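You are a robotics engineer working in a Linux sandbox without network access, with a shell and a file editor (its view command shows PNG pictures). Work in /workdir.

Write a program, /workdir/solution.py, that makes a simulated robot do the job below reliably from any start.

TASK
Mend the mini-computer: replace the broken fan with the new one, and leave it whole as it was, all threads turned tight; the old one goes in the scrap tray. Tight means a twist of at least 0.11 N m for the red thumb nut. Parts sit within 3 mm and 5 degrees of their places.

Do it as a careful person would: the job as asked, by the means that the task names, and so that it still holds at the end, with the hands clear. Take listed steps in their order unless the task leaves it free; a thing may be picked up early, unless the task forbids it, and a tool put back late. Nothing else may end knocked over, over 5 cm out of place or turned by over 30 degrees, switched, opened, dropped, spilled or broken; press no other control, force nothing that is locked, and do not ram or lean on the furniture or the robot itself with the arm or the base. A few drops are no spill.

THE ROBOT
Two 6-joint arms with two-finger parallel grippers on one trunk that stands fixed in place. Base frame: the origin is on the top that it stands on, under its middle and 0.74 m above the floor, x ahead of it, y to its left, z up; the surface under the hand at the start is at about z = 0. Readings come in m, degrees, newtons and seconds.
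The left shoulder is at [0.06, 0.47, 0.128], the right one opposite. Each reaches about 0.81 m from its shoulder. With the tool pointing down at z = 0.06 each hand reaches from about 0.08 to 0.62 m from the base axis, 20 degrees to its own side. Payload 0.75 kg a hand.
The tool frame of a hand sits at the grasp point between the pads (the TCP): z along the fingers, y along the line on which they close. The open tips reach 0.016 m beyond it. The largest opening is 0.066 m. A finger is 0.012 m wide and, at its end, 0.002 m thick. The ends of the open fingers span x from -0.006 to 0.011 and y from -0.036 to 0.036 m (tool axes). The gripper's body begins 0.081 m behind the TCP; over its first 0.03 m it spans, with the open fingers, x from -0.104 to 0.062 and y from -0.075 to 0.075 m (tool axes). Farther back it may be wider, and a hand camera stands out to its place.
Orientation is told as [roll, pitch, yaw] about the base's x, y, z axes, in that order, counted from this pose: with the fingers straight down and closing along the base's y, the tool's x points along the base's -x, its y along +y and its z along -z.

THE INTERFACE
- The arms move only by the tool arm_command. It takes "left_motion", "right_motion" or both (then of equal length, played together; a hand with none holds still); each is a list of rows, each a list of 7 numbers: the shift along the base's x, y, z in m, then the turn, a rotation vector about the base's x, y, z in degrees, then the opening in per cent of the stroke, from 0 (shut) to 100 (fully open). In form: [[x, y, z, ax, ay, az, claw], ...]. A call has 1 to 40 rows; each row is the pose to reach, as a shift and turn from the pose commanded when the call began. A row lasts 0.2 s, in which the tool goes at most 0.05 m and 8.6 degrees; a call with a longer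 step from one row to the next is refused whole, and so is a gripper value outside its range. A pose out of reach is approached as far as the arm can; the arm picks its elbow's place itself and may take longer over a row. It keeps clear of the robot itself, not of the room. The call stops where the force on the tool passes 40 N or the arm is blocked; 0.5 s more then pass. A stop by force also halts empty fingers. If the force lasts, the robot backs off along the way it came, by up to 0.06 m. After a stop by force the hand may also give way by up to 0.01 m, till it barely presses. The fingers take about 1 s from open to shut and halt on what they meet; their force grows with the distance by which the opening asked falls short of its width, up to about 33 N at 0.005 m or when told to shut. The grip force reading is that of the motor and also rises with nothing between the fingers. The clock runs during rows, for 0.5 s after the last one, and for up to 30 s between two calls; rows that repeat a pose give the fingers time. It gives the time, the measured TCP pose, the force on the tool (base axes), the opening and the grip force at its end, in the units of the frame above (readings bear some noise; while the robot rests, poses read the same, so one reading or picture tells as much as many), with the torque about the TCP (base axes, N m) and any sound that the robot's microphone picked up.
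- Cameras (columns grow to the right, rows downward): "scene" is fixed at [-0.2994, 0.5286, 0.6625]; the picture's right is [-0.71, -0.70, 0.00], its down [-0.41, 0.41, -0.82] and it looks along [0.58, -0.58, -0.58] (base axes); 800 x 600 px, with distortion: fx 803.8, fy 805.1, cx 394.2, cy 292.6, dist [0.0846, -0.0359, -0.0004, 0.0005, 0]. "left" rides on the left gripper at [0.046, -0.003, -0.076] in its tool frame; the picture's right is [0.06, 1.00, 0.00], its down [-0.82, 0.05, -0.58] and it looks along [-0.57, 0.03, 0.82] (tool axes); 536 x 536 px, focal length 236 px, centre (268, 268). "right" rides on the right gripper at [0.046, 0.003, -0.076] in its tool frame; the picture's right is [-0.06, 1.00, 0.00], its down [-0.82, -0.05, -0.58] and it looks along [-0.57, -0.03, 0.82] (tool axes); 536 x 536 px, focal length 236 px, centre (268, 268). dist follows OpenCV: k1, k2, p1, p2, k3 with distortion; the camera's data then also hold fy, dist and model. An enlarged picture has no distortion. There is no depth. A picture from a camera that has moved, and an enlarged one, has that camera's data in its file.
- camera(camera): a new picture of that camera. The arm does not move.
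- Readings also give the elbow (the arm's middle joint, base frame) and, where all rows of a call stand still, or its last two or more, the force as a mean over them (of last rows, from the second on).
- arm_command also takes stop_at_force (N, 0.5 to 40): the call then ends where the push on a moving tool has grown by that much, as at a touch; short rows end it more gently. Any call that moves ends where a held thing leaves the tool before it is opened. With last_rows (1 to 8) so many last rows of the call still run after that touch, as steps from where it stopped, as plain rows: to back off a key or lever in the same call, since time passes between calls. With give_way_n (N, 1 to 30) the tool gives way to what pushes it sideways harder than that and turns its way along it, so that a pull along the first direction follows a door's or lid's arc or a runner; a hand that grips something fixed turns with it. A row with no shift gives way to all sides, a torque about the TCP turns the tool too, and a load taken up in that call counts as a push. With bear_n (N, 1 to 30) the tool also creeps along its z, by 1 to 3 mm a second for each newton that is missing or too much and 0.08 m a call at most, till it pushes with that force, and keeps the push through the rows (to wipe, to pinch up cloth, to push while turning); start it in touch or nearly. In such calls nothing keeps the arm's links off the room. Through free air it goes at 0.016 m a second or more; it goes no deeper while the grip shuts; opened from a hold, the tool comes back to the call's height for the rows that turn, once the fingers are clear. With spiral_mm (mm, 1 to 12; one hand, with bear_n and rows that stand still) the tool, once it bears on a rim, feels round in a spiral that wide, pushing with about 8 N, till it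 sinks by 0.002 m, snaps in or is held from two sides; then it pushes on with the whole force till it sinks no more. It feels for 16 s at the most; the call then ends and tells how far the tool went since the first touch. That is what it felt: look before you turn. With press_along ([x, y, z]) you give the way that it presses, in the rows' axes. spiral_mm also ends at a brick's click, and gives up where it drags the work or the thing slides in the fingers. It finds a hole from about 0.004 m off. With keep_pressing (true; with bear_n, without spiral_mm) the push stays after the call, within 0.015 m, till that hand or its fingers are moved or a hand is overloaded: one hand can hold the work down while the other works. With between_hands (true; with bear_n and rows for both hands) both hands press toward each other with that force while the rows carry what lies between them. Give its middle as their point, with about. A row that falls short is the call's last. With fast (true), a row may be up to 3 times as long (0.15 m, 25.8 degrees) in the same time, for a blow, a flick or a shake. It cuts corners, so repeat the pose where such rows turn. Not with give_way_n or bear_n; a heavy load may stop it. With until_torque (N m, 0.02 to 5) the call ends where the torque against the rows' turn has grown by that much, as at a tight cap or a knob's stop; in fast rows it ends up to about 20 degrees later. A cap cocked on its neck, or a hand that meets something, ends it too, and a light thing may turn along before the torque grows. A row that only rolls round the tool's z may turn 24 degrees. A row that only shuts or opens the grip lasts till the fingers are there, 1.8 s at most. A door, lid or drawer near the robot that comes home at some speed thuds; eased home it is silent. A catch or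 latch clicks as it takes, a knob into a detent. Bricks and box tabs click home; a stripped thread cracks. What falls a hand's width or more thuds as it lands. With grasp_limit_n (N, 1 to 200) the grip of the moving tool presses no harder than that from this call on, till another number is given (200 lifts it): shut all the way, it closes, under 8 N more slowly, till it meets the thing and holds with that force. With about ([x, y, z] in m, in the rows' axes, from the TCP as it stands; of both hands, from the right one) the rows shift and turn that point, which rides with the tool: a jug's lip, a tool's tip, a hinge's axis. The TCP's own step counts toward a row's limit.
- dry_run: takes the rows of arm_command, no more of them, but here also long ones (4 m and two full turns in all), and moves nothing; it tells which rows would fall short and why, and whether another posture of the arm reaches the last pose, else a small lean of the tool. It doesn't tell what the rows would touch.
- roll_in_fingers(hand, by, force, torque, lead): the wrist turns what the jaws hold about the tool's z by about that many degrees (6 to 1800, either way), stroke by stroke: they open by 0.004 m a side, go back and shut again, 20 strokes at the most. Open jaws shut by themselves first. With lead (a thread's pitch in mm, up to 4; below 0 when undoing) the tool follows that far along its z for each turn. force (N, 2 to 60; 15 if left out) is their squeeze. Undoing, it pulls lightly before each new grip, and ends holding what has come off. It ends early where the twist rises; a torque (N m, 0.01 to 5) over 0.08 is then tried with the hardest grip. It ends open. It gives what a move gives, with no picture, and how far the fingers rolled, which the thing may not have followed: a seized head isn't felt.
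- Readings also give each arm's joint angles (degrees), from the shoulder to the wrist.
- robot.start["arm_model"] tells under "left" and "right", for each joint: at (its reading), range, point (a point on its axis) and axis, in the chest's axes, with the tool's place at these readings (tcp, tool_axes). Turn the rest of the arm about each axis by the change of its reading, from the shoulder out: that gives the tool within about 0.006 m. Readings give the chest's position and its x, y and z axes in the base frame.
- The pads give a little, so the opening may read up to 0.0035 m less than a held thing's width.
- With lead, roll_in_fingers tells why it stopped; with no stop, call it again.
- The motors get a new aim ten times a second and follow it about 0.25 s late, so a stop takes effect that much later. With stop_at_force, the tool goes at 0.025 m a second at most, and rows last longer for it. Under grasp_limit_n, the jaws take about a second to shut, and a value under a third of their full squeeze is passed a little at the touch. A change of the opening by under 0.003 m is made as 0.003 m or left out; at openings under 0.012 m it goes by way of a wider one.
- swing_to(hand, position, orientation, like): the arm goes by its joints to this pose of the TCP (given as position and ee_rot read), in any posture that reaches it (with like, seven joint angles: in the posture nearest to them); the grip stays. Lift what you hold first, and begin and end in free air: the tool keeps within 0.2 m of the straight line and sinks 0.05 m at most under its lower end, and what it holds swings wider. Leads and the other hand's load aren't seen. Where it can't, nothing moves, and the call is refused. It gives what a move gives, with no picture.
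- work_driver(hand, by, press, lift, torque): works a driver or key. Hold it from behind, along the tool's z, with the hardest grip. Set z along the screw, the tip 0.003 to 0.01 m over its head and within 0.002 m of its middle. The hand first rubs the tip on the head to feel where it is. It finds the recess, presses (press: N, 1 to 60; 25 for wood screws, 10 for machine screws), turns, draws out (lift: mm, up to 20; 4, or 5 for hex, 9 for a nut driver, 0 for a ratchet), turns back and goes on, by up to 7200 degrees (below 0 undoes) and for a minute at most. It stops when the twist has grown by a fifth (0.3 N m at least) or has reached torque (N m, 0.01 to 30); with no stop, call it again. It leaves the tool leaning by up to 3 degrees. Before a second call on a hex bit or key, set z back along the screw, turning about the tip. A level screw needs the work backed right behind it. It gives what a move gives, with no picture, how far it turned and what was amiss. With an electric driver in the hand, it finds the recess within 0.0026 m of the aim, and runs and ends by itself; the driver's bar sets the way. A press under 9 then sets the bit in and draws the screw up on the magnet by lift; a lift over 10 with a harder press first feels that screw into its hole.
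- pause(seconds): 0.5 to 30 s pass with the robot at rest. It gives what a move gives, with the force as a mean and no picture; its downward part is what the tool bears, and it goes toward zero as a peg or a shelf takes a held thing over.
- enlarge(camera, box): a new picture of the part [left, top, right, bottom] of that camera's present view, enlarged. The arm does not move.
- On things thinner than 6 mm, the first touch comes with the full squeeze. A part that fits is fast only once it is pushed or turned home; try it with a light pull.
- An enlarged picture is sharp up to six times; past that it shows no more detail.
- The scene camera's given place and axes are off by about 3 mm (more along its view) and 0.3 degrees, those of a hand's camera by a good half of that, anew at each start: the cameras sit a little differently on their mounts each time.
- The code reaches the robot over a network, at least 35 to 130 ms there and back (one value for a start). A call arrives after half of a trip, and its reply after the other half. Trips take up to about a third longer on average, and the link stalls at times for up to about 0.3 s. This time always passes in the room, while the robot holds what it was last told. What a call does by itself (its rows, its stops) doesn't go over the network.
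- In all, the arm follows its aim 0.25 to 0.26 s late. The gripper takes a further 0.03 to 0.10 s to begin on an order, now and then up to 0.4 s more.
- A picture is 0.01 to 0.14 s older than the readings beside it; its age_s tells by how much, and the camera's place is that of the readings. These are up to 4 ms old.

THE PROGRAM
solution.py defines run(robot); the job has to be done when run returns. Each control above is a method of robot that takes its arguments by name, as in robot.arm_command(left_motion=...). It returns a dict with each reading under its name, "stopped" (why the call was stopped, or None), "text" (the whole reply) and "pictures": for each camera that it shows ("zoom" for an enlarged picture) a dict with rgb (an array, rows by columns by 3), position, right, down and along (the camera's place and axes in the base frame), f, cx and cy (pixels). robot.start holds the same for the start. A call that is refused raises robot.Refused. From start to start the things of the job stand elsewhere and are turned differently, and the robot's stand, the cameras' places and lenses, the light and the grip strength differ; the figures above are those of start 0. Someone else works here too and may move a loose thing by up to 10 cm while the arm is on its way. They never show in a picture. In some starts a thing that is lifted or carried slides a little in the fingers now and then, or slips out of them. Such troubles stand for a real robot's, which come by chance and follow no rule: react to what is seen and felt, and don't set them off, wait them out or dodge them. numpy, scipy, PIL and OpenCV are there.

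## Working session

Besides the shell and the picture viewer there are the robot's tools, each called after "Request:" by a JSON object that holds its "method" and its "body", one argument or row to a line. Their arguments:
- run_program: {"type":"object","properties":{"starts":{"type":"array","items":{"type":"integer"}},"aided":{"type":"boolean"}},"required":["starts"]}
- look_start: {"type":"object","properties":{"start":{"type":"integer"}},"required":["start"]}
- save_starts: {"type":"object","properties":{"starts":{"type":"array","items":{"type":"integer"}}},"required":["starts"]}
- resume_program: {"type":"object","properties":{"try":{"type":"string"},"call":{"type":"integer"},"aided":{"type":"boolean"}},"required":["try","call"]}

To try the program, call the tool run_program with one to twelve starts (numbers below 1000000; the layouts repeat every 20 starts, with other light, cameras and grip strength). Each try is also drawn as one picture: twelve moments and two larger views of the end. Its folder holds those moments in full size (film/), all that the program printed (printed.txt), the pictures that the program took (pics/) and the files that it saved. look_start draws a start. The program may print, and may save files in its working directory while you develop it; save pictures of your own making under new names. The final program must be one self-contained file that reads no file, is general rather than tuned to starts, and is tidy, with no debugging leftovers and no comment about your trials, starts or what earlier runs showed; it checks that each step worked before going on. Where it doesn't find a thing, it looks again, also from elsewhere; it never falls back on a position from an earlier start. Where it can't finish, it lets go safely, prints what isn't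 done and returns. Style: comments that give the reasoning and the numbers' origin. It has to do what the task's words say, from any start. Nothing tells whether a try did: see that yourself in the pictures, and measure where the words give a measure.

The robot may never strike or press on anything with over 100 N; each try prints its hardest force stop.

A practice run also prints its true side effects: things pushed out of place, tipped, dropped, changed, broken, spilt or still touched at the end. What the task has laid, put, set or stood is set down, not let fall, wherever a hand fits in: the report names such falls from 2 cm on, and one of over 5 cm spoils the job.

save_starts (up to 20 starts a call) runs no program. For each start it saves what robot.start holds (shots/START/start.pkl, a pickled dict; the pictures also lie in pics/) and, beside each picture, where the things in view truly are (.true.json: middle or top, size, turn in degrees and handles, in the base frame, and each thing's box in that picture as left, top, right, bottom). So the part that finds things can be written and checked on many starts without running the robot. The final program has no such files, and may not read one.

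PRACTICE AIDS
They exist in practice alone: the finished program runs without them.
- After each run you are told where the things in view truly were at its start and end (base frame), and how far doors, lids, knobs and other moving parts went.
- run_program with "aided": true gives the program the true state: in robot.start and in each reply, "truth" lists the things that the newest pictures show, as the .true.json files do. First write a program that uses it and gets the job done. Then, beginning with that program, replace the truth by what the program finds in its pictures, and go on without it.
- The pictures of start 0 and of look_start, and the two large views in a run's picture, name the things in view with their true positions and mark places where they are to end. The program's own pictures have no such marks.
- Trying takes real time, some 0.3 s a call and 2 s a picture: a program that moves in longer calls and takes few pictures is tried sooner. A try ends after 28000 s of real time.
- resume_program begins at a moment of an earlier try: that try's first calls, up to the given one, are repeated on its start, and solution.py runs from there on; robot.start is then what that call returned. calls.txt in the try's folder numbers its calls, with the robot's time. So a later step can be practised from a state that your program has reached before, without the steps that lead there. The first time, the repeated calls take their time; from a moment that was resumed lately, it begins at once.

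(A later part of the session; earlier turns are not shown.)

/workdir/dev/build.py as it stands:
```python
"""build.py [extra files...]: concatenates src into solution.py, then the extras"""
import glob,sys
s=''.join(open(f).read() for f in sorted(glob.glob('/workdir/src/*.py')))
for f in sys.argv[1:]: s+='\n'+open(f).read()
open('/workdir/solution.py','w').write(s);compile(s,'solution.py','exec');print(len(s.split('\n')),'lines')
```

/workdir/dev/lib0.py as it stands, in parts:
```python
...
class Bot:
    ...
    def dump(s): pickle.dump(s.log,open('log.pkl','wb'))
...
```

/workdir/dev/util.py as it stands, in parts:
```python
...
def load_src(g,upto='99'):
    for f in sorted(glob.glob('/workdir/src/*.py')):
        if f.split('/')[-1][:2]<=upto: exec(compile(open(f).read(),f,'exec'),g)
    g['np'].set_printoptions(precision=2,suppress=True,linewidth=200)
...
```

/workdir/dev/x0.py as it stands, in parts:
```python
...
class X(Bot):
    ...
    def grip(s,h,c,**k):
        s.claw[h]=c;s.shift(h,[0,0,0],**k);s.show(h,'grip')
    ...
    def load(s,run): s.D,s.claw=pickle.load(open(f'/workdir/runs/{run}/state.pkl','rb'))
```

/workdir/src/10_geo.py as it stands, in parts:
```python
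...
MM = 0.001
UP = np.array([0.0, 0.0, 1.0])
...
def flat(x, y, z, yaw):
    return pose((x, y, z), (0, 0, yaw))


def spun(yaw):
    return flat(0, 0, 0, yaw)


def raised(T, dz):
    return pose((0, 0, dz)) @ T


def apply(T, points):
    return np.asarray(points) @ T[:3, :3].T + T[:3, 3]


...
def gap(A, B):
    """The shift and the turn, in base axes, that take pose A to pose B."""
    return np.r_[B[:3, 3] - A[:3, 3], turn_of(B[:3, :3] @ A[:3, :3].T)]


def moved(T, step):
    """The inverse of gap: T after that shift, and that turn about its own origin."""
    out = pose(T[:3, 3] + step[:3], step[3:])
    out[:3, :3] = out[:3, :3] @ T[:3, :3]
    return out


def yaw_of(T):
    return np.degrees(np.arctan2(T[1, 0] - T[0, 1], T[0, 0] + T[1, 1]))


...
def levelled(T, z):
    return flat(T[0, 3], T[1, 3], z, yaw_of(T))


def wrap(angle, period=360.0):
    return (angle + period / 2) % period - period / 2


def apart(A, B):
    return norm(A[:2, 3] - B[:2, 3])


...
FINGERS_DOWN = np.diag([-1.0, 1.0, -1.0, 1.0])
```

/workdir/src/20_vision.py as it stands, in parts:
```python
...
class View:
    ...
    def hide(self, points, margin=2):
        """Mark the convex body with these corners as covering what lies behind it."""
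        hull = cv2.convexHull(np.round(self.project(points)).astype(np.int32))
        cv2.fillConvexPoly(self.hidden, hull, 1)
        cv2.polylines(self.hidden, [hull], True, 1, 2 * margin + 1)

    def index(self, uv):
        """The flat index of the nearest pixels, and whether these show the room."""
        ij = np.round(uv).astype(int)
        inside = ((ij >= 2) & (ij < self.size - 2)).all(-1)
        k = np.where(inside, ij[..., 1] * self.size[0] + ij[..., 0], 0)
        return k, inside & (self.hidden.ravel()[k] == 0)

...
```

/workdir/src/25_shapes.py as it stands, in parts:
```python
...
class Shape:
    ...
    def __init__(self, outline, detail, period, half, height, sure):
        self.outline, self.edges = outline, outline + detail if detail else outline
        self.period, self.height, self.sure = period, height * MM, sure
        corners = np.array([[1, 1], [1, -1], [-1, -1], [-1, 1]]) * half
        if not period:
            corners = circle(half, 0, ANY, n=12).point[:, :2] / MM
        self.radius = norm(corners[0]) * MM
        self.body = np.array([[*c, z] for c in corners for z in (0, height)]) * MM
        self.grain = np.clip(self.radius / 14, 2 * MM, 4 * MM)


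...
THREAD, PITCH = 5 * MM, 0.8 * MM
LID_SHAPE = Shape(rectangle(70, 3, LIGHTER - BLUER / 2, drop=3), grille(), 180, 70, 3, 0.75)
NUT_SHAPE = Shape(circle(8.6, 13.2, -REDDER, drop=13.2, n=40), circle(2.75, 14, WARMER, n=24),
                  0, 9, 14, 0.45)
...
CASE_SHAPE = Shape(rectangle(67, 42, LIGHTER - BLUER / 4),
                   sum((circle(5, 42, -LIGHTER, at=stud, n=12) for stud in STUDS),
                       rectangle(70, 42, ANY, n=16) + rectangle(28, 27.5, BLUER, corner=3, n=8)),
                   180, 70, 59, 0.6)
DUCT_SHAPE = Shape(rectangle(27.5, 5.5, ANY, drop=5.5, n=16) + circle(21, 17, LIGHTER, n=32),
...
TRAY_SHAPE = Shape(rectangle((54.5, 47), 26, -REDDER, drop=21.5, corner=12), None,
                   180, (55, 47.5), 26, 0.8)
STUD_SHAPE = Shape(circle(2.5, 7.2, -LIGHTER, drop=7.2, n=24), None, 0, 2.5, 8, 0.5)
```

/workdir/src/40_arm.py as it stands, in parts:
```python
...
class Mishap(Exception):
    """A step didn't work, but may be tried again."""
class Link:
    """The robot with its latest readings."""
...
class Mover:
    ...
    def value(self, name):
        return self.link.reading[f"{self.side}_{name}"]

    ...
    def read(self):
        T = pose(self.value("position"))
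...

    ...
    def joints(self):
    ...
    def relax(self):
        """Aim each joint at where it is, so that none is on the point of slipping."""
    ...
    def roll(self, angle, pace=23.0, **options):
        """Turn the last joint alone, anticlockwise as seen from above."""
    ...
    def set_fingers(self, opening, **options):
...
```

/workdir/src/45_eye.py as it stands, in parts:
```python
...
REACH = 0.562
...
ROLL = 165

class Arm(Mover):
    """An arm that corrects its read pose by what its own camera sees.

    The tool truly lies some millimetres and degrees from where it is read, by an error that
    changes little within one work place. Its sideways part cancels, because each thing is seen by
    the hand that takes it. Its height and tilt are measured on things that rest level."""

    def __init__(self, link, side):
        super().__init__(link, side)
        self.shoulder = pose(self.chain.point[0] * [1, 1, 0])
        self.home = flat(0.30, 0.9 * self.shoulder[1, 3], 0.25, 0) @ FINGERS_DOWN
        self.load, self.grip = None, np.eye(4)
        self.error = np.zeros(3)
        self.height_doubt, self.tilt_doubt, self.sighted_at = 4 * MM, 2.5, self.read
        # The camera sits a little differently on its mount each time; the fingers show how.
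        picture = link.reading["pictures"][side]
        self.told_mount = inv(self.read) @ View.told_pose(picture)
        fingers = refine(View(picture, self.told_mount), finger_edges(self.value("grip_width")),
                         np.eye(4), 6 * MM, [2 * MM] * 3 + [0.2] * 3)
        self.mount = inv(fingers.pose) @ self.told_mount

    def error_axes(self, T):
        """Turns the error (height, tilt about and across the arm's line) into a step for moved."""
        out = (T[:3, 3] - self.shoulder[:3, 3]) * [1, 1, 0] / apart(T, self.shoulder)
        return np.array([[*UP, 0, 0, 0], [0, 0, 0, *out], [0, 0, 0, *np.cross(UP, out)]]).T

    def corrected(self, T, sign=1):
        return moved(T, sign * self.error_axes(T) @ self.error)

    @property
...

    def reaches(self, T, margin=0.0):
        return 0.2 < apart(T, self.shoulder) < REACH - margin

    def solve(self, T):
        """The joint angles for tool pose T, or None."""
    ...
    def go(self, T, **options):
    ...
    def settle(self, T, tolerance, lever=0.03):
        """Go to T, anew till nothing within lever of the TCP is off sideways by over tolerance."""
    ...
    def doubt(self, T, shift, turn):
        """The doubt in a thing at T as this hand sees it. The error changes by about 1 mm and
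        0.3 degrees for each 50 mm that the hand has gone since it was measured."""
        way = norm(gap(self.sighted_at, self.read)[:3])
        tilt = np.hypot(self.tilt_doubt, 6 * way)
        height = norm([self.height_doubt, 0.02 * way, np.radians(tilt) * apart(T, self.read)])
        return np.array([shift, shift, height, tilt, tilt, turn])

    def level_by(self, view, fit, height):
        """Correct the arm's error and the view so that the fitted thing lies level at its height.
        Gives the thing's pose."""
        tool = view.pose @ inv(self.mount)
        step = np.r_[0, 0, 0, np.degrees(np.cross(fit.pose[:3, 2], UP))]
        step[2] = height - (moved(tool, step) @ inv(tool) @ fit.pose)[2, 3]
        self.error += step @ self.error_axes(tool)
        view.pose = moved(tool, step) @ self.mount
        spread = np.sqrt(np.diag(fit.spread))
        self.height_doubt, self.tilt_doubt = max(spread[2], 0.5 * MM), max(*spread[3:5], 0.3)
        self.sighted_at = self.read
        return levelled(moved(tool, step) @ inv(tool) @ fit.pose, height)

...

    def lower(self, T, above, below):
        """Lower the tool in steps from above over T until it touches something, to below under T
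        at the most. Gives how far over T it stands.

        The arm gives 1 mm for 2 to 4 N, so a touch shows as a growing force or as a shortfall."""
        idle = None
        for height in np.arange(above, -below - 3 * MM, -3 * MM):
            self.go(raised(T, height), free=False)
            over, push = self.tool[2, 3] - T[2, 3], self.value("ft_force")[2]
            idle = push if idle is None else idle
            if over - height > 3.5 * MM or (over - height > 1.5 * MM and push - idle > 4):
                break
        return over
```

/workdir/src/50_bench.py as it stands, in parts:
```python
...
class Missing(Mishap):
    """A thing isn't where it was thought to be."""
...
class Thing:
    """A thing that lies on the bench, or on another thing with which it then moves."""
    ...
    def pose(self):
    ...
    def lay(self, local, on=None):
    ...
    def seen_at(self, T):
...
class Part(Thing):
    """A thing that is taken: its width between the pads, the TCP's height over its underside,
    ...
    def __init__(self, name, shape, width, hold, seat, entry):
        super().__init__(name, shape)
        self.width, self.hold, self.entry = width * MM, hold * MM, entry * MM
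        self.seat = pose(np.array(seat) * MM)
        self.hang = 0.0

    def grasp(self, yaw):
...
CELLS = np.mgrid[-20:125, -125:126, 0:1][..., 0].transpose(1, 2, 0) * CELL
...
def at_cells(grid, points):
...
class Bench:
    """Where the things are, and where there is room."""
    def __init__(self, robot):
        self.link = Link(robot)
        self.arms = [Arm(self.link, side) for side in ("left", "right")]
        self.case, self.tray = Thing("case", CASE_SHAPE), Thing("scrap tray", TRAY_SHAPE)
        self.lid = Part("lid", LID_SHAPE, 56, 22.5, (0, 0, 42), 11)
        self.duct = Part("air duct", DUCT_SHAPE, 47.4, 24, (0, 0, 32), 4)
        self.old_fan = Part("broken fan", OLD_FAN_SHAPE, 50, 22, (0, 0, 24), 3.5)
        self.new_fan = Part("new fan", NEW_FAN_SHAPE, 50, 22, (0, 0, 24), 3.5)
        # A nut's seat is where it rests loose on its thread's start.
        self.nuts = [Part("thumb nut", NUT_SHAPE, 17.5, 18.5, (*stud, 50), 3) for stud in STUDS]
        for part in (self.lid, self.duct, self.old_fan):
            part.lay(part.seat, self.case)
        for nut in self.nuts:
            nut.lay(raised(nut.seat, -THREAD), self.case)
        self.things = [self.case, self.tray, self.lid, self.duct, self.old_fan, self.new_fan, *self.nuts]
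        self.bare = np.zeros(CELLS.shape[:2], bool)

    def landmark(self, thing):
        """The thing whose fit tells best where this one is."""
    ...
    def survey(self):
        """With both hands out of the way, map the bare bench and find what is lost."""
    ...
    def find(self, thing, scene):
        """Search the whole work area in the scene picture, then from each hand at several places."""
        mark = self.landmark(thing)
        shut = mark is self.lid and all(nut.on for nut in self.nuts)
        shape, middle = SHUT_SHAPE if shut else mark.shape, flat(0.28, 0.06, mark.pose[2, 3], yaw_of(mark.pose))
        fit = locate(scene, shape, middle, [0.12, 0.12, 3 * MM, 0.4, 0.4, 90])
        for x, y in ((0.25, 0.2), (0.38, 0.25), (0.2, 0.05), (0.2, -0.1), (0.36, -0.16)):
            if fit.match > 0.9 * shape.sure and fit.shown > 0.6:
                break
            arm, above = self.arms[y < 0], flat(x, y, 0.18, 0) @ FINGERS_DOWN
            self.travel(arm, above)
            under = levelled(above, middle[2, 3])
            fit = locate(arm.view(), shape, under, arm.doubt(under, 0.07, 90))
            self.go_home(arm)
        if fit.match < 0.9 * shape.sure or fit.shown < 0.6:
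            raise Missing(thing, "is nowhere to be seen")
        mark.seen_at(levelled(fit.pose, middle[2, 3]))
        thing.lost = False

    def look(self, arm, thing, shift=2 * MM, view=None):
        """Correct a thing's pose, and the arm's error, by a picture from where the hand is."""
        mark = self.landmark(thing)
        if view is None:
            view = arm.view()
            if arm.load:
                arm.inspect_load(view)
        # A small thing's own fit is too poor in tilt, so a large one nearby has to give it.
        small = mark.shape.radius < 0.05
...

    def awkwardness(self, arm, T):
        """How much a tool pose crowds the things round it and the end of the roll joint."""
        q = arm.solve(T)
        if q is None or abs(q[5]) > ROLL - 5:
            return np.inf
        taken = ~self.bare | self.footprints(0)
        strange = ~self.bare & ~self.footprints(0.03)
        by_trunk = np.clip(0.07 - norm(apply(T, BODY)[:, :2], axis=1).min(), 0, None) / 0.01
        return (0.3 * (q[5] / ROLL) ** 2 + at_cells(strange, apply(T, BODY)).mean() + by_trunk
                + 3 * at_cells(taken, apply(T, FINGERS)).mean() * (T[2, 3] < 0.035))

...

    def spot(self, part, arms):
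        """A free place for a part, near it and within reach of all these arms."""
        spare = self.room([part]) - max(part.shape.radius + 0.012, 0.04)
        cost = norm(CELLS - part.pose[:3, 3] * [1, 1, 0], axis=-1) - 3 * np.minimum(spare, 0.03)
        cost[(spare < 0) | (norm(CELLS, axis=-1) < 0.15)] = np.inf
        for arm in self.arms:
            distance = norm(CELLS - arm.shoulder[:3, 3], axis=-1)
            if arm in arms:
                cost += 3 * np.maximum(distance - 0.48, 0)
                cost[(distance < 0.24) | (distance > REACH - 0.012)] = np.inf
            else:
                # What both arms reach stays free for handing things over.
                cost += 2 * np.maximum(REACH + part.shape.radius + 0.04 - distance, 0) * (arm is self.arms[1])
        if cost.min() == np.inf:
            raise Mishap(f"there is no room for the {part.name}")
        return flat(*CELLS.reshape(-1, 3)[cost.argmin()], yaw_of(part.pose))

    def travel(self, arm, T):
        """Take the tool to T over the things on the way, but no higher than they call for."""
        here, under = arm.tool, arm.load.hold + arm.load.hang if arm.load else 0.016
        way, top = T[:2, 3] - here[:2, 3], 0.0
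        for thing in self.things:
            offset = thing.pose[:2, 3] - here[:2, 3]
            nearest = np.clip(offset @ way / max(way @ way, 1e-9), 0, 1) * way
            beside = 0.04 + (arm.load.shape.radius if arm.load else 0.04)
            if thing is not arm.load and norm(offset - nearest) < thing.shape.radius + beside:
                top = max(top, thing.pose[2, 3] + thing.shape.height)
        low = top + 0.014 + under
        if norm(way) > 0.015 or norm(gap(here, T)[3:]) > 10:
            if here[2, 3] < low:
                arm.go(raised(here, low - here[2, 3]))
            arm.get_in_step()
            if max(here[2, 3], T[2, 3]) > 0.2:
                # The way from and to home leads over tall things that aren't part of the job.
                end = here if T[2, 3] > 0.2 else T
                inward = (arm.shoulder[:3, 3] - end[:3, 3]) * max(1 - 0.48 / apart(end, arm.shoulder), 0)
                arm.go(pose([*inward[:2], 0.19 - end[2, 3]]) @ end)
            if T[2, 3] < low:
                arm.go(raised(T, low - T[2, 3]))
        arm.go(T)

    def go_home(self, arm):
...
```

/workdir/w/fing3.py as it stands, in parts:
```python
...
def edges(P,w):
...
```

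```bash
cd /workdir; python3 - <<'E'
s=open('src/25_shapes.py').read()
s=s.replace("        self.period, self.height, self.sure = period, height * MM, sure\n","        self.period, self.sure = period, sure\n        self.top = max(height * MM, self.edges.point[:, 2].max())\n")
s=s.replace("180, 70, 59, 0.6)","180, 70, 53, 0.6)")
open('src/25_shapes.py','w').write(s)

s=open('src/45_eye.py').read()
s=s.replace('''        self.error = np.zeros(3)
        self.height_doubt, self.tilt_doubt, self.sighted_at = 4 * MM, 2.5, self.read
''','''        self.error = ArmError(self.read, np.zeros(3), 4 * MM, 2.5)
        self.errors = [self.error]
''')
s=s.replace('''

class Arm(Mover):''','''

class ArmError:
    """What was measured at one place: the tool's true height and tilt (about and across the arm's
    line) less the read ones, with the doubt in both."""

    def __init__(self, place, value, height_doubt, tilt_doubt):
        self.place, self.value = place, value
        self.height_doubt, self.tilt_doubt = height_doubt, tilt_doubt

    def way_to(self, T):
        return np.hypot(apart(self.place, T), 0.5 * (self.place[2, 3] - T[2, 3]))


class Arm(Mover):''')
s=s.replace('''        """Turns the error (height, tilt about and across the arm's line) into a step for moved."""''','''        """Turns an error's value into a step for moved."""''')
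s=s.replace("@ self.error)\n","@ self.error.value)\n")
s=s.replace('''    def reaches(''','''    def recall_error(self, T):
        self.error = min(self.errors, key=lambda error: error.way_to(T))

    def reaches(''')
s=s.replace('''        way = norm(gap(self.sighted_at, self.read)[:3])
        tilt = np.hypot(self.tilt_doubt, 6 * way)
        height = norm([self.height_doubt,''','''        way = self.error.way_to(self.read)
        tilt = np.hypot(self.error.tilt_doubt, 6 * way)
        height = norm([self.error.height_doubt,''')
a=s.index('    def level_by');b=s.index('    def lower')
s=s[:a]+'''    def level_by(self, view, fit, height, tilt=True):
        """Correct the arm's error and the view so that the fitted thing lies at its height and,
        with tilt, level. Gives the thing's pose."""
        tool, spread = view.pose @ inv(self.mount), np.sqrt(np.diag(fit.spread))
        step = np.r_[0, 0, 0, np.degrees(np.cross(fit.pose[:3, 2], UP)) * tilt]
        step[2] = height - (moved(tool, step) @ inv(tool) @ fit.pose)[2, 3]
        view.pose = moved(tool, step) @ self.mount
        tilt_doubt = max(*spread[3:5], 0.3) if tilt else self.doubt(tool, 0, 0)[3]
        height_doubt = max(spread[2], 0.5 * MM, np.radians(tilt_doubt) * apart(tool, fit.pose))
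        self.error = ArmError(tool, self.error.value + step @ self.error_axes(tool), height_doubt, tilt_doubt)
        self.errors = [e for e in self.errors if e.way_to(tool) > 0.04] + [self.error]
        return levelled(moved(tool, step) @ inv(tool) @ fit.pose, height)

    def inspect_load(self, view, shape, local):
        """Measure how the held thing sits in the fingers by a shape at local in its frame, and
        mark it as hiding the room."""
        tool = view.pose @ inv(self.mount)
        for slack in (1, 4):
            fit = locate(view, shape, tool @ self.grip @ local, slack * np.array([MM, MM, MM, 0.7, 0.7, 0.7]))
            if fit.match > shape.sure:
                break
        if fit.match < 0.7 * shape.sure:
            raise Mishap(f"the {self.load.name} sits badly in the fingers")
        self.grip = inv(tool) @ fit.pose @ inv(local)
        view.hide(apply(fit.pose, shape.body))

'''+s[b:]
open('src/45_eye.py','w').write(s)

s=open('src/50_bench.py').read()
s=s.replace("        self.hang = 0.0\n","")
s=s.replace('''        self.case, self.tray = Thing("case", CASE_SHAPE), Thing("scrap tray", TRAY_SHAPE)
''','''        self.tray = Thing("scrap tray", TRAY_SHAPE)
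        # While it is shut, the case is taken by the boss on its lid.
        self.case = Part("case", CASE_SHAPE, 56, 64.5, (0, 0, 0), 0)
''')
s=s.replace("arm.load.hold + arm.load.hang if arm.load","arm.load.hold if arm.load")
s=s.replace("if thing is not arm.load and norm","if not (arm.load and arm.load in (thing, thing.on)) and norm")
s=s.replace("thing.shape.height","thing.shape.top")
s=s.replace('''            if T[2, 3] < low:
                arm.go(raised(T, low - T[2, 3]))
''','''            arm.recall_error(T)
            if T[2, 3] < low:
                arm.go(raised(T, low - T[2, 3]))
''')
s=s.replace("arm, above = self.arms[y < 0], flat(x, y, 0.18, 0) @ FINGERS_DOWN\n","above = flat(x, y, 0.18, 0) @ FINGERS_DOWN\n            arm = min(self.arms, key=lambda arm: apart(arm.shoulder, above))\n")
a=s.index('    def look(');b=s.index('    def awkwardness')
s=s[:a]+'''    def picture(self, arm, close=False):
        """A view from a hand, after measuring how its load sits in the fingers."""
        view = arm.view(close)
        if arm.load is self.case:
            arm.inspect_load(view, LID_SHAPE, self.lid.seat)
        elif arm.load:
            arm.inspect_load(view, arm.load.shape, np.eye(4))
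        return view

    def look(self, arm, thing, shift=2 * MM):
        """Correct a thing's pose, and the arm's error, by a picture from where the hand is."""
        view, mark = self.picture(arm), self.landmark(thing)
        # A small thing's own fit is too poor in tilt, so a large one nearby has to give it.
        small = mark.shape.radius < 0.05
        if small and arm.doubt(mark.pose, 0, 0)[3] > 1:
            for large in (self.landmark(self.case), self.tray):
                fit = locate(view, large.shape, large.pose, arm.doubt(large.pose, 8 * MM, 3))
                if fit.match > large.shape.sure and fit.shown > 0.6:
                    arm.level_by(view, fit, large.pose[2, 3])
                    break
        # If it isn't at its place, someone may have moved it by up to 0.1 m.
        fits = []
        for shift, turn in ((shift, 2 + 300 * shift), (0.04, 90)):
            doubt = arm.doubt(mark.pose, shift, turn)
            doubt[3:5] *= 0.1 if small else 1
            fits.append(locate(view, mark.shape, mark.pose, doubt))
            if fits[-1].match > mark.shape.sure:
                break
        fit = max(fits, key=lambda f: f.match * min(f.shown, 0.4))
        if fit.match < 0.75 * mark.shape.sure or fit.shown < 0.15:
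            raise Missing(mark.on or mark)
        mark.seen_at(arm.level_by(view, fit, mark.pose[2, 3], tilt=not small))
        return view

'''+s[b:]
a=s.index('    def spot(');b=s.index('    def travel')
s=s[:a]+'''    def spot(self, part, arms, near, turns=(0,), work=()):
        """A free place for a part close to the pose near, within reach of all these arms, and
        with each of the work points (in the part's frame) within reach of one or the other."""
        room, small = self.room([part]), part.shape.radius < 0.05
        half = abs(part.shape.body).max(0)
        under = np.mgrid[-1:1.1:0.5, -1:1.1:0.5, 0:1].reshape(3, -1).T * half

        def reach(arm, point=0):
            return norm(CELLS + point - arm.shoulder[:3, 3], axis=-1)

        best = (np.inf, None)
        for turn in turns:
            yaw = yaw_of(near) + turn
            # The fingers stand out beyond a small part.
            spare = (at_cells(room, CELLS[:, :, None] + apply(spun(yaw), under)).min(-1)
                     - (0.028 if small else 0.012))
            cost = (norm(CELLS - near[:3, 3] * [1, 1, 0], axis=-1) + 0.0005 * abs(turn)
                    - (part is not self.case) * 3 * np.minimum(spare, 0.025))
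            good = (spare > 0) & (norm(CELLS, axis=-1) > 0.15)
            for arm in arms:
                cost += 2 * np.maximum(reach(arm) - 0.48, 0) * (part is not self.case)
                good &= (reach(arm) > 0.24) & (reach(arm) < REACH - 0.015)
            if arms == self.arms[:1] and part is not self.case:
                # What both arms reach stays free for handing things over.
                cost += 2 * np.maximum(REACH + part.shape.radius + 0.04 - reach(self.arms[1]), 0)
            for point in work:
                good &= np.any([reach(arm, apply(spun(yaw), point)) < REACH - 0.025 for arm in self.arms], 0)
            cost[~good] = np.inf
            if cost.min() < best[0]:
                best = cost.min(), flat(*CELLS.reshape(-1, 3)[cost.argmin()], yaw)
        if best[1] is None:
            raise Mishap(f"there is no room for the {part.name}")
        return best[1]

'''+s[b:]
open('src/50_bench.py','w').write(s)
E
cat > src/60_handling.py <<'E'


# ---------------------------------------------------------------- taking and placing parts

FULL_GRIP = 200


class Handling(Bench):
    """Takes parts and sets them down. Only one arm works at a time; the other waits at home."""

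    def arm_for(self, *places):
        """The first arm that reaches all these places, or None."""
        for margin in (0.02, 0):
            for arm in self.arms:
                if all(arm.reaches(T, margin) for T in places):
                    return arm
        return None

    def clear_for(self, arm):
        for other in self.arms:
            if other is not arm:
                self.go_home(other)

    def best_grasp(self, arm, part, goals):
        """The least awkward grasp, both where the part is and at the best of the goals."""
        # With its corner toward the hand camera, the lid leaves two sides of the case in view.
        yaws = np.arange(0, 360, 90 if part.shape.period else 30) + 45 * (part in (self.lid, self.case))

        def cost(grasp):
            return (self.awkwardness(arm, part.pose @ grasp)
                    + min((self.awkwardness(arm, goal @ grasp) for goal in goals), default=0))

        return min(map(part.grasp, yaws), key=cost)

    def approach(self, arm, part, grasp_for):
        """Bring the open fingers over a part till it is seen where it was expected."""
        self.clear_for(arm)
        arm.set_fingers(part.width + 18 * MM)
        for _ in range(4):
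            expected, grasp = part.pose, grasp_for()
            self.travel(arm, raised(expected @ grasp, 0.05))
            self.look(arm, part, 8 * MM)
            if apart(expected, part.pose) < 0.02 and abs(wrap(yaw_of(inv(expected) @ part.pose))) < 12:
                expected = part.pose
                arm.settle(raised(expected @ grasp, 0.02), 2 * MM)
                self.look(arm, part)
                if apart(expected, part.pose) < 5 * MM:
                    return grasp
            if not arm.reaches(part.pose):
                break
        raise Mishap(f"the {part.name} keeps out of the {arm.side} hand's way")

    def shut_on(self, arm, part, force=FULL_GRIP):
        """The pads give, so the opening reads up to 3.5 mm less than the part's width."""
        width = arm.set_fingers(0, grasp_limit_n=force)
        if not -4.5 * MM < width - part.width < 2.5 * MM:
            arm.set_fingers(part.width + 18 * MM)
            raise Mishap(f"the fingers didn't shut on the {part.name}")

    def lift(self, arm, part):
        """Lift a gripped part off, and make sure that the case stays behind."""
        arm.load, arm.grip = part, inv(arm.tool) @ part.pose
        arm.grip[1, 3] = 0
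        start, was_on = arm.tool, part.on
        part.lay(part.pose)
        arm.go(raised(start, 0.008), step=3 * MM, free=False)
        arm.go(raised(start, 0.02), step=0.01)
        view = self.picture(arm)
        if was_on and part is not self.lid:
            mark = self.landmark(self.case)
            fit = locate(view, mark.shape, raised(mark.pose, 4 * MM), [3 * MM, 3 * MM, 5 * MM, 3, 3, 3])
            if fit.pose[2, 3] - mark.pose[2, 3] > 5 * MM and fit.match > mark.shape.sure:
                arm.go(start, step=3 * MM, free=False)
                part.lay(part.seat, self.case)
                self.let_go(arm)
                raise Mishap(f"the {part.name} didn't come off")

    def take(self, arm, part, goals=()):
        grasp = self.approach(arm, part, lambda: self.best_grasp(arm, part, goals))
        arm.settle(raised(part.pose @ grasp, 0.014), 1.5 * MM)
        arm.settle(part.pose @ grasp, MM)
        arm.relax()
        self.shut_on(arm, part)
        self.lift(arm, part)

    def let_go(self, arm):
        """Ease the push, open the fingers and draw them up clear of the part."""
        width, arm.load = arm.load.width, None
        arm.relax()
        arm.set_fingers(width + 14 * MM)
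        arm.go(raised(arm.tool, 0.03), step=0.01)

    def easiest(self, arm, goals):
        return min(goals, key=lambda goal: self.awkwardness(arm, goal @ inv(arm.grip)))

    def set_down(self, arm, goal):
        """Set the load down on the level ground at goal, and let go."""
        part = arm.load
        self.travel(arm, raised(goal, 0.02) @ inv(arm.grip))
        self.picture(arm)
        T = goal @ inv(arm.grip)
        doubt = min(3 * arm.doubt(T, 0, 0)[2], 9 * MM)
        arm.go(raised(T, doubt + 4 * MM), step=0.01)
        over = arm.lower(T, doubt + MM, doubt + 6 * MM)
        if over > doubt + 2 * MM:
            arm.go(raised(T, 0.03))
            raise Mishap(f"something lies where the {part.name} was to go")
        part.lay(levelled(arm.tool @ arm.grip, goal[2, 3]))
        self.let_go(arm)
        self.look(arm, part)

    def turned(self, part, T):
        """The poses in which a part may lie at T. The lid and the duct keep the way they face."""
        step = 360 if part in (self.lid, self.duct, self.case) else part.shape.period or 30
        return [T @ spun(yaw) for yaw in np.arange(0, 360, step)]

    def find_room(self, part, arms):
        self.survey()
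        return self.spot(part, arms, part.pose)

    def put_aside(self, part):
        arm = self.arm_for(part.pose)
        if not arm:
            raise Mishap(f"the {part.name} is out of reach")
        goals = self.turned(part, self.find_room(part, [arm]))
        self.take(arm, part, goals)
        self.set_down(arm, self.easiest(arm, goals))

    def fetch(self, part, goal):
        """Get a part into a hand that reaches the goal, by way of the other hand if need be."""
        if not self.arm_for(part.pose, goal):
            arm = self.arm_for(part.pose)
            if not arm or not self.arm_for(goal):
                raise Mishap(f"the {part.name} or its place is out of reach")
            goals = self.turned(part, self.find_room(part, self.arms))
            self.take(arm, part, goals)
            self.set_down(arm, self.easiest(arm, goals))
        arm = self.arm_for(part.pose, goal)
        if not arm:
            raise Mishap(f"the {part.name} was handed over out of reach")
        self.take(arm, part, self.turned(part, goal))
        return arm

    def shift_case(self, by):
        self.case.local = pose(by * [1, 1, 0]) @ self.case.local

    def aim(self, arm, tool_at):
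        """Measure where the load's seat is from close by. tool_at gives the tool's pose that puts
        the load some height over the seat."""
        part = arm.load
        if part is self.lid:
            # The lid hides the case. It is looked past from two places to one side, and what the
            # distance does to the result is reckoned back to no distance.
            seen = []
            for aside in (0.05, 0.025):
                self.travel(arm, tool_at(part.entry + 4 * MM) @ pose((-aside, 0, 0)))
                self.look(arm, self.case, aside / 10)
                seen.append(self.case.pose[:3, 3])
            self.shift_case(seen[1] - seen[0])
        elif part in self.nuts:
            # The lid has play on the studs, so the stud itself is sought, just above the held nut.
            arm.settle(tool_at(0.026), MM)
            self.look(arm, self.case)
            stud = raised(self.case.pose @ part.seat, -THREAD)
            fit = locate(self.picture(arm, close=True), STUD_SHAPE, stud, [MM, MM, 0.1 * MM, 0.1, 0.1, 0.1])
            if fit.match > STUD_SHAPE.sure and fit.shown > 0.5:
                self.shift_case(fit.pose[:3, 3] - stud[:3, 3])
        else:
            arm.settle(tool_at(part.entry + 5 * MM), 1.5 * MM)
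            self.look(arm, self.case)

    def height_over_seat(self, arm):
        """How far the load is over its seat, by a picture that shows both."""
        if arm.load is not self.lid:
            self.look(arm, self.case)
        return (inv(self.case.pose @ arm.load.seat) @ arm.tool @ arm.grip)[2, 3]

    def enter(self, arm):
        """Lower the load into its seat in the case. Gives the tool's pose with the load seated."""
        part = arm.load
        seat = inv(self.case.pose) @ self.easiest(arm, self.turned(part, self.case.pose @ part.seat))

        def tool_at(height):
            return raised(self.case.pose @ seat, height) @ inv(arm.grip)

        if part is not self.lid:
            self.travel(arm, tool_at(0.035))
            self.look(arm, self.case, 6 * MM)
        for _ in range(5):
            self.aim(arm, tool_at)
            arm.go(tool_at(part.entry + 5 * MM), step=0.01)
            arm.settle(tool_at(part.entry + 2 * MM), 0.5 * MM, part.shape.radius)
            arm.lower(tool_at(0), part.entry - MM, 5 * MM)
            if self.height_over_seat(arm) < 0.6 * part.entry:
                return tool_at(0)
            arm.go(raised(arm.tool, 6 * MM), step=3 * MM, free=False)
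        raise Mishap(f"the {part.name} doesn't go into its place")

    def misfit(self, arm, part, view):
        """How far a part lies from its seat, as a shift and turn."""
        seat = self.case.pose @ part.seat
        fit = locate(view, part.shape, seat, [2 * MM, 2 * MM, 2 * MM, 2, 2, 3])
        if fit.match < 0.75 * part.shape.sure:
            return np.full(6, np.inf)
        return gap(seat, fit.pose)
E
cat > src/70_job.py <<'E'


# ---------------------------------------------------------------- the job

# One stroke of the wrist on a nut, in degrees.
STROKE_TURN = 160
# The task asks for 0.11 N m; the roll joint's friction makes the reading unsure by 0.05 N m.
TIGHT = 0.17


class Repair(Handling):
    def __init__(self, robot):
        super().__init__(robot)
        self.case_was_at = None

    def look_around(self):
        self.survey()
        # The arm with more bare bench round it takes the case apart, as it has room for the parts.
        self.arms.sort(key=lambda arm: -self.bare[norm(CELLS - arm.shoulder[:3, 3], axis=-1) < 0.5].sum())

    def move_case(self, arm, goal):
        self.take(arm, self.case, [goal])
        self.set_down(arm, goal)

    def bring_case_within_reach(self):
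        """Move the shut case, if the arms can't work on it where it stands."""
        if self.arms[0].reaches(self.case.pose, 0.01) and all(
                any(arm.reaches(nut.pose, 0.012) for arm in self.arms) for nut in self.nuts):
            return
        arm = self.arm_for(self.case.pose)
        if not arm:
            raise Mishap("the case is out of reach")
        if self.case_was_at is None:
            self.case_was_at = self.case.pose
        self.survey()
        self.move_case(arm, self.spot(self.case, [arm, self.arms[0]], self.case.pose,
                                      range(-75, 76, 15), [nut.seat[:3, 3] for nut in self.nuts]))

    def put_case_back(self):
        if self.case_was_at is not None:
            self.move_case(self.arm_for(self.case.pose, self.case_was_at), self.case_was_at)

    def over_nut(self, nut, yaw):
        return pose(nut.pose[:3, 3]) @ nut.grasp(yaw)

    def stroke_yaw(self, arm, nut):
        """The tool's yaw in the middle of the least awkward stroke."""
        def cost(yaw):
            q = arm.solve(self.over_nut(nut, yaw))
            if q is None or abs(q[5]) > ROLL - 10 - STROKE_TURN / 2:
                return np.inf
            return sum(self.awkwardness(arm, self.over_nut(nut, yaw + STROKE_TURN * share))
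                       for share in (-0.5, -0.25, 0, 0.25, 0.5))

        return min(range(0, 360, 20), key=cost)

    def centre_on(self, arm, nut, yaw):
        """Put the roll axis on the nut's, or each stroke would drag the light case about.
        Gives the nut's height over the lid as seen."""
        self.look(arm, self.case)
        fit = locate(arm.view(close=True), NUT_SHAPE, nut.pose, [MM, MM, 1.5 * MM, 0.1, 0.1, 0.1])
        if fit.match < 0.7 * NUT_SHAPE.sure:
            raise Mishap("a nut isn't on its stud")
        self.shift_case(fit.pose[:3, 3] - nut.pose[:3, 3])
        before = arm.command
        arm.settle(self.over_nut(nut, yaw), 0.8 * MM, 0)
        if arm.command is not before:
            arm.relax()
        return fit.pose[2, 3] - nut.seat[2, 3] + THREAD

    def turn_nut(self, arm, nut, angle, force, **options):
        """Grip a nut and turn it. Gives how far the hand turned, and whether it was stopped."""
        self.shut_on(arm, nut, force)
        before = arm.joints[5]
        reply = arm.roll(angle, **options)
        turned = np.sign(angle) * abs(arm.joints[5] - before)
        top = nut.seat[2, 3]
        nut.local = levelled(nut.seat, np.clip(nut.local[2, 3] + PITCH * turned / 360, top - THREAD, top))
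        return turned, bool(reply["stopped"])

    def turn_back(self, arm, nut, turned):
        arm.set_fingers(nut.width + 12 * MM)
        arm.roll(-turned)

    def come_over_nut(self, nut, side):
        """Bring a hand over a nut on its stud, at one end of its stroke."""
        arm = self.arm_for(nut.pose)
        if not arm:
            raise Mishap("a nut is out of reach")
        yaw = self.stroke_yaw(arm, nut) + side * STROKE_TURN / 2
        self.approach(arm, nut, lambda: inv(nut.pose) @ self.over_nut(nut, yaw))
        arm.settle(raised(self.over_nut(nut, yaw), 0.014), 1.5 * MM)
        arm.settle(self.over_nut(nut, yaw), 1.5 * MM)
        return arm, yaw

    def unscrew(self, nut):
        if not nut.on:
            return
        arm = self.arm_for(nut.pose)
        if not arm:
            raise Mishap("a nut is out of reach")
        goals = self.turned(nut, self.find_room(nut, [arm]))
        arm, yaw = self.come_over_nut(nut, -1)
        # Once the nut is at the top of its thread, half a turn more makes sure that it is off.
        spare = 0
        for _ in range(30):
            height = self.centre_on(arm, nut, yaw)
            at_top = nut.local[2, 3] > nut.seat[2, 3] - 1e-6
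            if at_top and height < THREAD - 1.5 * MM:
                nut.local = raised(nut.seat, height - THREAD)
            spare = spare + 1 if at_top else 0
            turned, _ = self.turn_nut(arm, nut, STROKE_TURN, FULL_GRIP)
            if spare and height > THREAD - 1.5 * MM:
                self.lift(arm, nut)
                self.set_down(arm, self.easiest(arm, goals))
                return
            self.turn_back(arm, nut, STROKE_TURN)
        raise Mishap("a nut doesn't come off")

    def scrap_old_fan(self):
        fan = self.old_fan
        arm = self.fetch(fan, raised(self.tray.pose, 4 * MM))
        goal = self.easiest(arm, self.turned(fan, raised(self.tray.pose, 4 * MM)))
        self.travel(arm, raised(goal, 0.05) @ inv(arm.grip))
        self.look(arm, self.tray, 8 * MM)
        self.set_down(arm, self.easiest(arm, self.turned(fan, raised(self.tray.pose, 4 * MM))))
        fan.lay(inv(self.tray.pose) @ fan.pose, self.tray)

    def fit(self, part):
        """Put a part in its place in the case, and see that it lies there."""
        arm = self.fetch(part, self.case.pose @ part.seat)
        T = self.enter(arm)
        if part is self.new_fan:
            for depth in (6, 9, 12, 15):
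                reply = arm.go(raised(T, -depth * MM), free=False)
                if "click" in reply["text"] or arm.value("ft_force")[2] > 25:
                    break
        part.lay(part.seat, self.case)
        self.let_go(arm)
        view = self.look(arm, self.case)
        print(part.name, self.misfit(arm, part, view) * [1e3, 1e3, 1e3, 1, 1, 1])

    def screw_on(self, nut):
        if not nut.on:
            arm = self.fetch(nut, self.case.pose @ nut.seat)
            self.enter(arm)
            nut.lay(nut.seat, self.case)
            self.let_go(arm)
        arm, yaw = self.come_over_nut(nut, 1)
        for _ in range(30):
            height = self.centre_on(arm, nut, yaw)
            turned, stopped = self.turn_nut(arm, nut, -STROKE_TURN, 15, until_torque=TIGHT)
            print("down", round(height * 1e3, 1), round(turned), stopped, arm.value("torque"))
            if stopped:
                arm.set_fingers(nut.width + 12 * MM)
                arm.go(raised(arm.tool, 0.03))
                return
            self.turn_back(arm, nut, -STROKE_TURN)
        raise Mishap("a nut doesn't get tight")

    def recover(self):
        """Get both hands empty and clear, and find what was lost."""
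        for arm in self.arms:
            if arm.load:
                self.set_down(arm, self.easiest(arm, self.turned(
                    arm.load, self.spot(arm.load, [arm], arm.tool @ arm.grip))))
            elif arm.opening == 0:
                arm.set_fingers(arm.value("grip_width") + 14 * MM)
        self.survey()

    def steps(self):
        first, second = self.nuts
        return [("finding the parts", self.look_around),
                ("bringing the case within reach", self.bring_case_within_reach),
                ("undoing the first nut", lambda: self.unscrew(first)),
                ("undoing the second nut", lambda: self.unscrew(second)),
                ("taking off the lid", lambda: self.put_aside(self.lid)),
                ("taking out the air duct", lambda: self.put_aside(self.duct)),
                ("scrapping the broken fan", self.scrap_old_fan),
                ("pressing in the new fan", lambda: self.fit(self.new_fan)),
                ("putting back the air duct", lambda: self.fit(self.duct)),
                ("putting on the lid", lambda: self.fit(self.lid)),
                ("screwing on the first nut", lambda: self.screw_on(first)),
                ("screwing on the second nut", lambda: self.screw_on(second)),
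                ("putting the case back", self.put_case_back)]


def run(robot):
    repair = Repair(robot)
    steps, failures = repair.steps(), 0
    while steps and failures < 2:
        try:
            if failures:
                repair.recover()
            steps[0][1]()
            steps, failures = steps[1:], 0
        except (Mishap, robot.Refused) as mishap:
            print(f"While {steps[0][0]}: {mishap}.")
            failures += 1
    for arm in repair.arms:
        repair.go_home(arm)
    print("Not done: " + ", ".join(name for name, _ in steps) + "." if steps else "The fan is replaced.")
E
cat > dev/hook.py <<'E'
# ---- development hook (not part of the program)
import pickle,time,sys,traceback
np.set_printoptions(precision=2,suppress=True,linewidth=200)
LOG=[];_call=Link.call;_locate=locate;_run=run;_T0=time.time();_state=dict(n=0)
def _where():
    f=sys._getframe(2);n=[]
    while f and f.f_code.co_name!='run':
        if f.f_code.co_name not in('<lambda>','send','drive','go','call','<listcomp>','_w'): n.append(f.f_code.co_name)
        f=f.f_back
    return '/'.join(n[::-1])
def _c(self,control,**k):
    _state['link']=self;_state['n']+=1
    try: r=_call(self,control,**k)
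    except Exception as e:
        LOG.append(dict(kind='refused',control=control,args=k,where=_where(),why=str(e)));raise
    e=dict(kind='call',n=_state['n'],control=control,args=k,where=_where(),real=time.time()-_T0,r={a:b for a,b in r.items() if a not in('pictures','text','truth')},truth=r.get('truth'),
        text=[l for l in r.get('text','').split('\n') if not l.startswith(('left','right','chest','time','truth'))])
    if 'job' in _state: e['arms']={a.side:dict(command=a.command.copy(),lag=a.lag.copy(),error=a.error.value.copy(),grip=a.grip.copy(),load=a.load and a.load.name) for a in _state['job'].arms}
    for p in r.get('pictures',{}).values():
        p['id']=len(LOG);e['pic']={a:b for a,b in p.items() if a!='rgb'}
    LOG.append(e);return r
Link.call=_c
def locate(view,shape,guess,doubt):
    t=time.time();f=_locate(view,shape,guess,doubt)
    LOG.append(dict(kind='fit',where=_where(),pic=view.data.get('id'),cam=view.pose.copy(),hidden=cv2.imencode('.png',view.hidden)[1],shape=[k for k,v in globals().items() if v is shape][0],guess=guess.copy(),doubt=np.array(doubt),pose=f.pose.copy(),match=f.match,shown=f.shown,spread=f.spread,t=time.time()-t))
    return f
_init=Repair.__init__
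def _i(self,robot): _init(self,robot);_state['job']=self;LOG.append(dict(kind='init',mount={a.side:a.mount for a in self.arms},told={a.side:a.told_mount for a in self.arms},start={k:v for k,v in robot.start.items() if k!='pictures'}))
Repair.__init__=_i
_mi=Mishap.__init__
def _m(self,*a): _mi(self,*a);LOG.append(dict(kind='mishap',why=str(a),where=_where()))
Mishap.__init__=_m
_sv=Bench.survey
def _s(self): _sv(self);LOG.append(dict(kind='map',bare=np.packbits(self.bare),poses={t.name+str(i):t.pose.copy() for i,t in enumerate(self.things)}))
Bench.survey=_s
def run(robot):
    try: _run(robot)
    finally:
        pickle.dump(LOG,open('log.pkl','wb'));print('real %.0f s, fits %.0f s'%(time.time()-_T0,sum(e['t'] for e in LOG if e['kind']=='fit')))
E
python3 dev/build.py dev/hook.py; cat > w/off1.py <<'E'
import sys,time;sys.path.insert(0,'dev')
from util import *
load_src(globals(),'70');G=globals()
st,rd,pics=pickle.load(open('runs/014_start5/home.pkl','rb'))
class Fake:
    start=st;Refused=ValueError
    def camera(s,camera): return pics[camera]
j=Repair(Fake());j.link.reading.update(rd);t=time.time();j.look_around();print(time.time()-t,[a.side for a in j.arms])
for x in j.things: print(x.name,x.pose[:3,3]*1e3,yaw_of(x.pose))
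a=j.arms[0]
for p in(j.lid,j.duct,j.nuts[0]):
    t=time.time();s=j.spot(p,[a],p.pose);print(p.name,s[:3,3]*1e3,time.time()-t);t=time.time();g=j.best_grasp(a,p,j.turned(p,s));print(time.time()-t)
print(j.spot(j.new_fan,j.arms,j.new_fan.pose)[:3,3]*1e3);t=time.time();print(j.stroke_yaw(a,j.nuts[0]),time.time()-t)
print(a.chain.point,a.chain.tool[:3,3])
E
python3 w/off1.py
```

```text
1415 lines
18.930642127990723 ['left', 'right']
case [239.62 176.18   0.  ] 91.11421470928059
scrap tray [179.95 -12.69   0.  ] 41.963665157257125
lid [239.62 176.18  42.  ] 91.11421470928059
air duct [239.62 176.18  32.  ] 91.11421470928059
broken fan [239.62 176.18  24.  ] 91.11421470928059
new fan [371.38 225.78   0.  ] -64.80552759587644
thumb nut [180.5  233.04  45.  ] 91.11421470928059
thumb nut [298.73 119.32  45.  ] 91.11421470928059
lid [285. 375.   0.] 0.04571199417114258
0.09874224662780762
air duct [265. 345.   0.] 0.03761029243469238
0.11025166511535645
thumb nut [100. 230.   0.] 0.04082846641540527
2.141371488571167Traceback (most recent call last):
  File "/workdir/w/off1.py", line 13, in <module>
    print(j.spot(j.new_fan,j.arms,j.new_fan.pose)[:3,3]*1e3);t=time.time();print(j.stroke_yaw(a,j.nuts[0]),time.time()-t)
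          ~~~~~~^^^^^^^^^^^^^^^^^^^^^^^^^^^^^^^^^
  File "/workdir/src/50_bench.py", line 226, in spot
    raise Mishap(f"there is no room for the {part.name}")
Mishap: there is no room for the new fan
```

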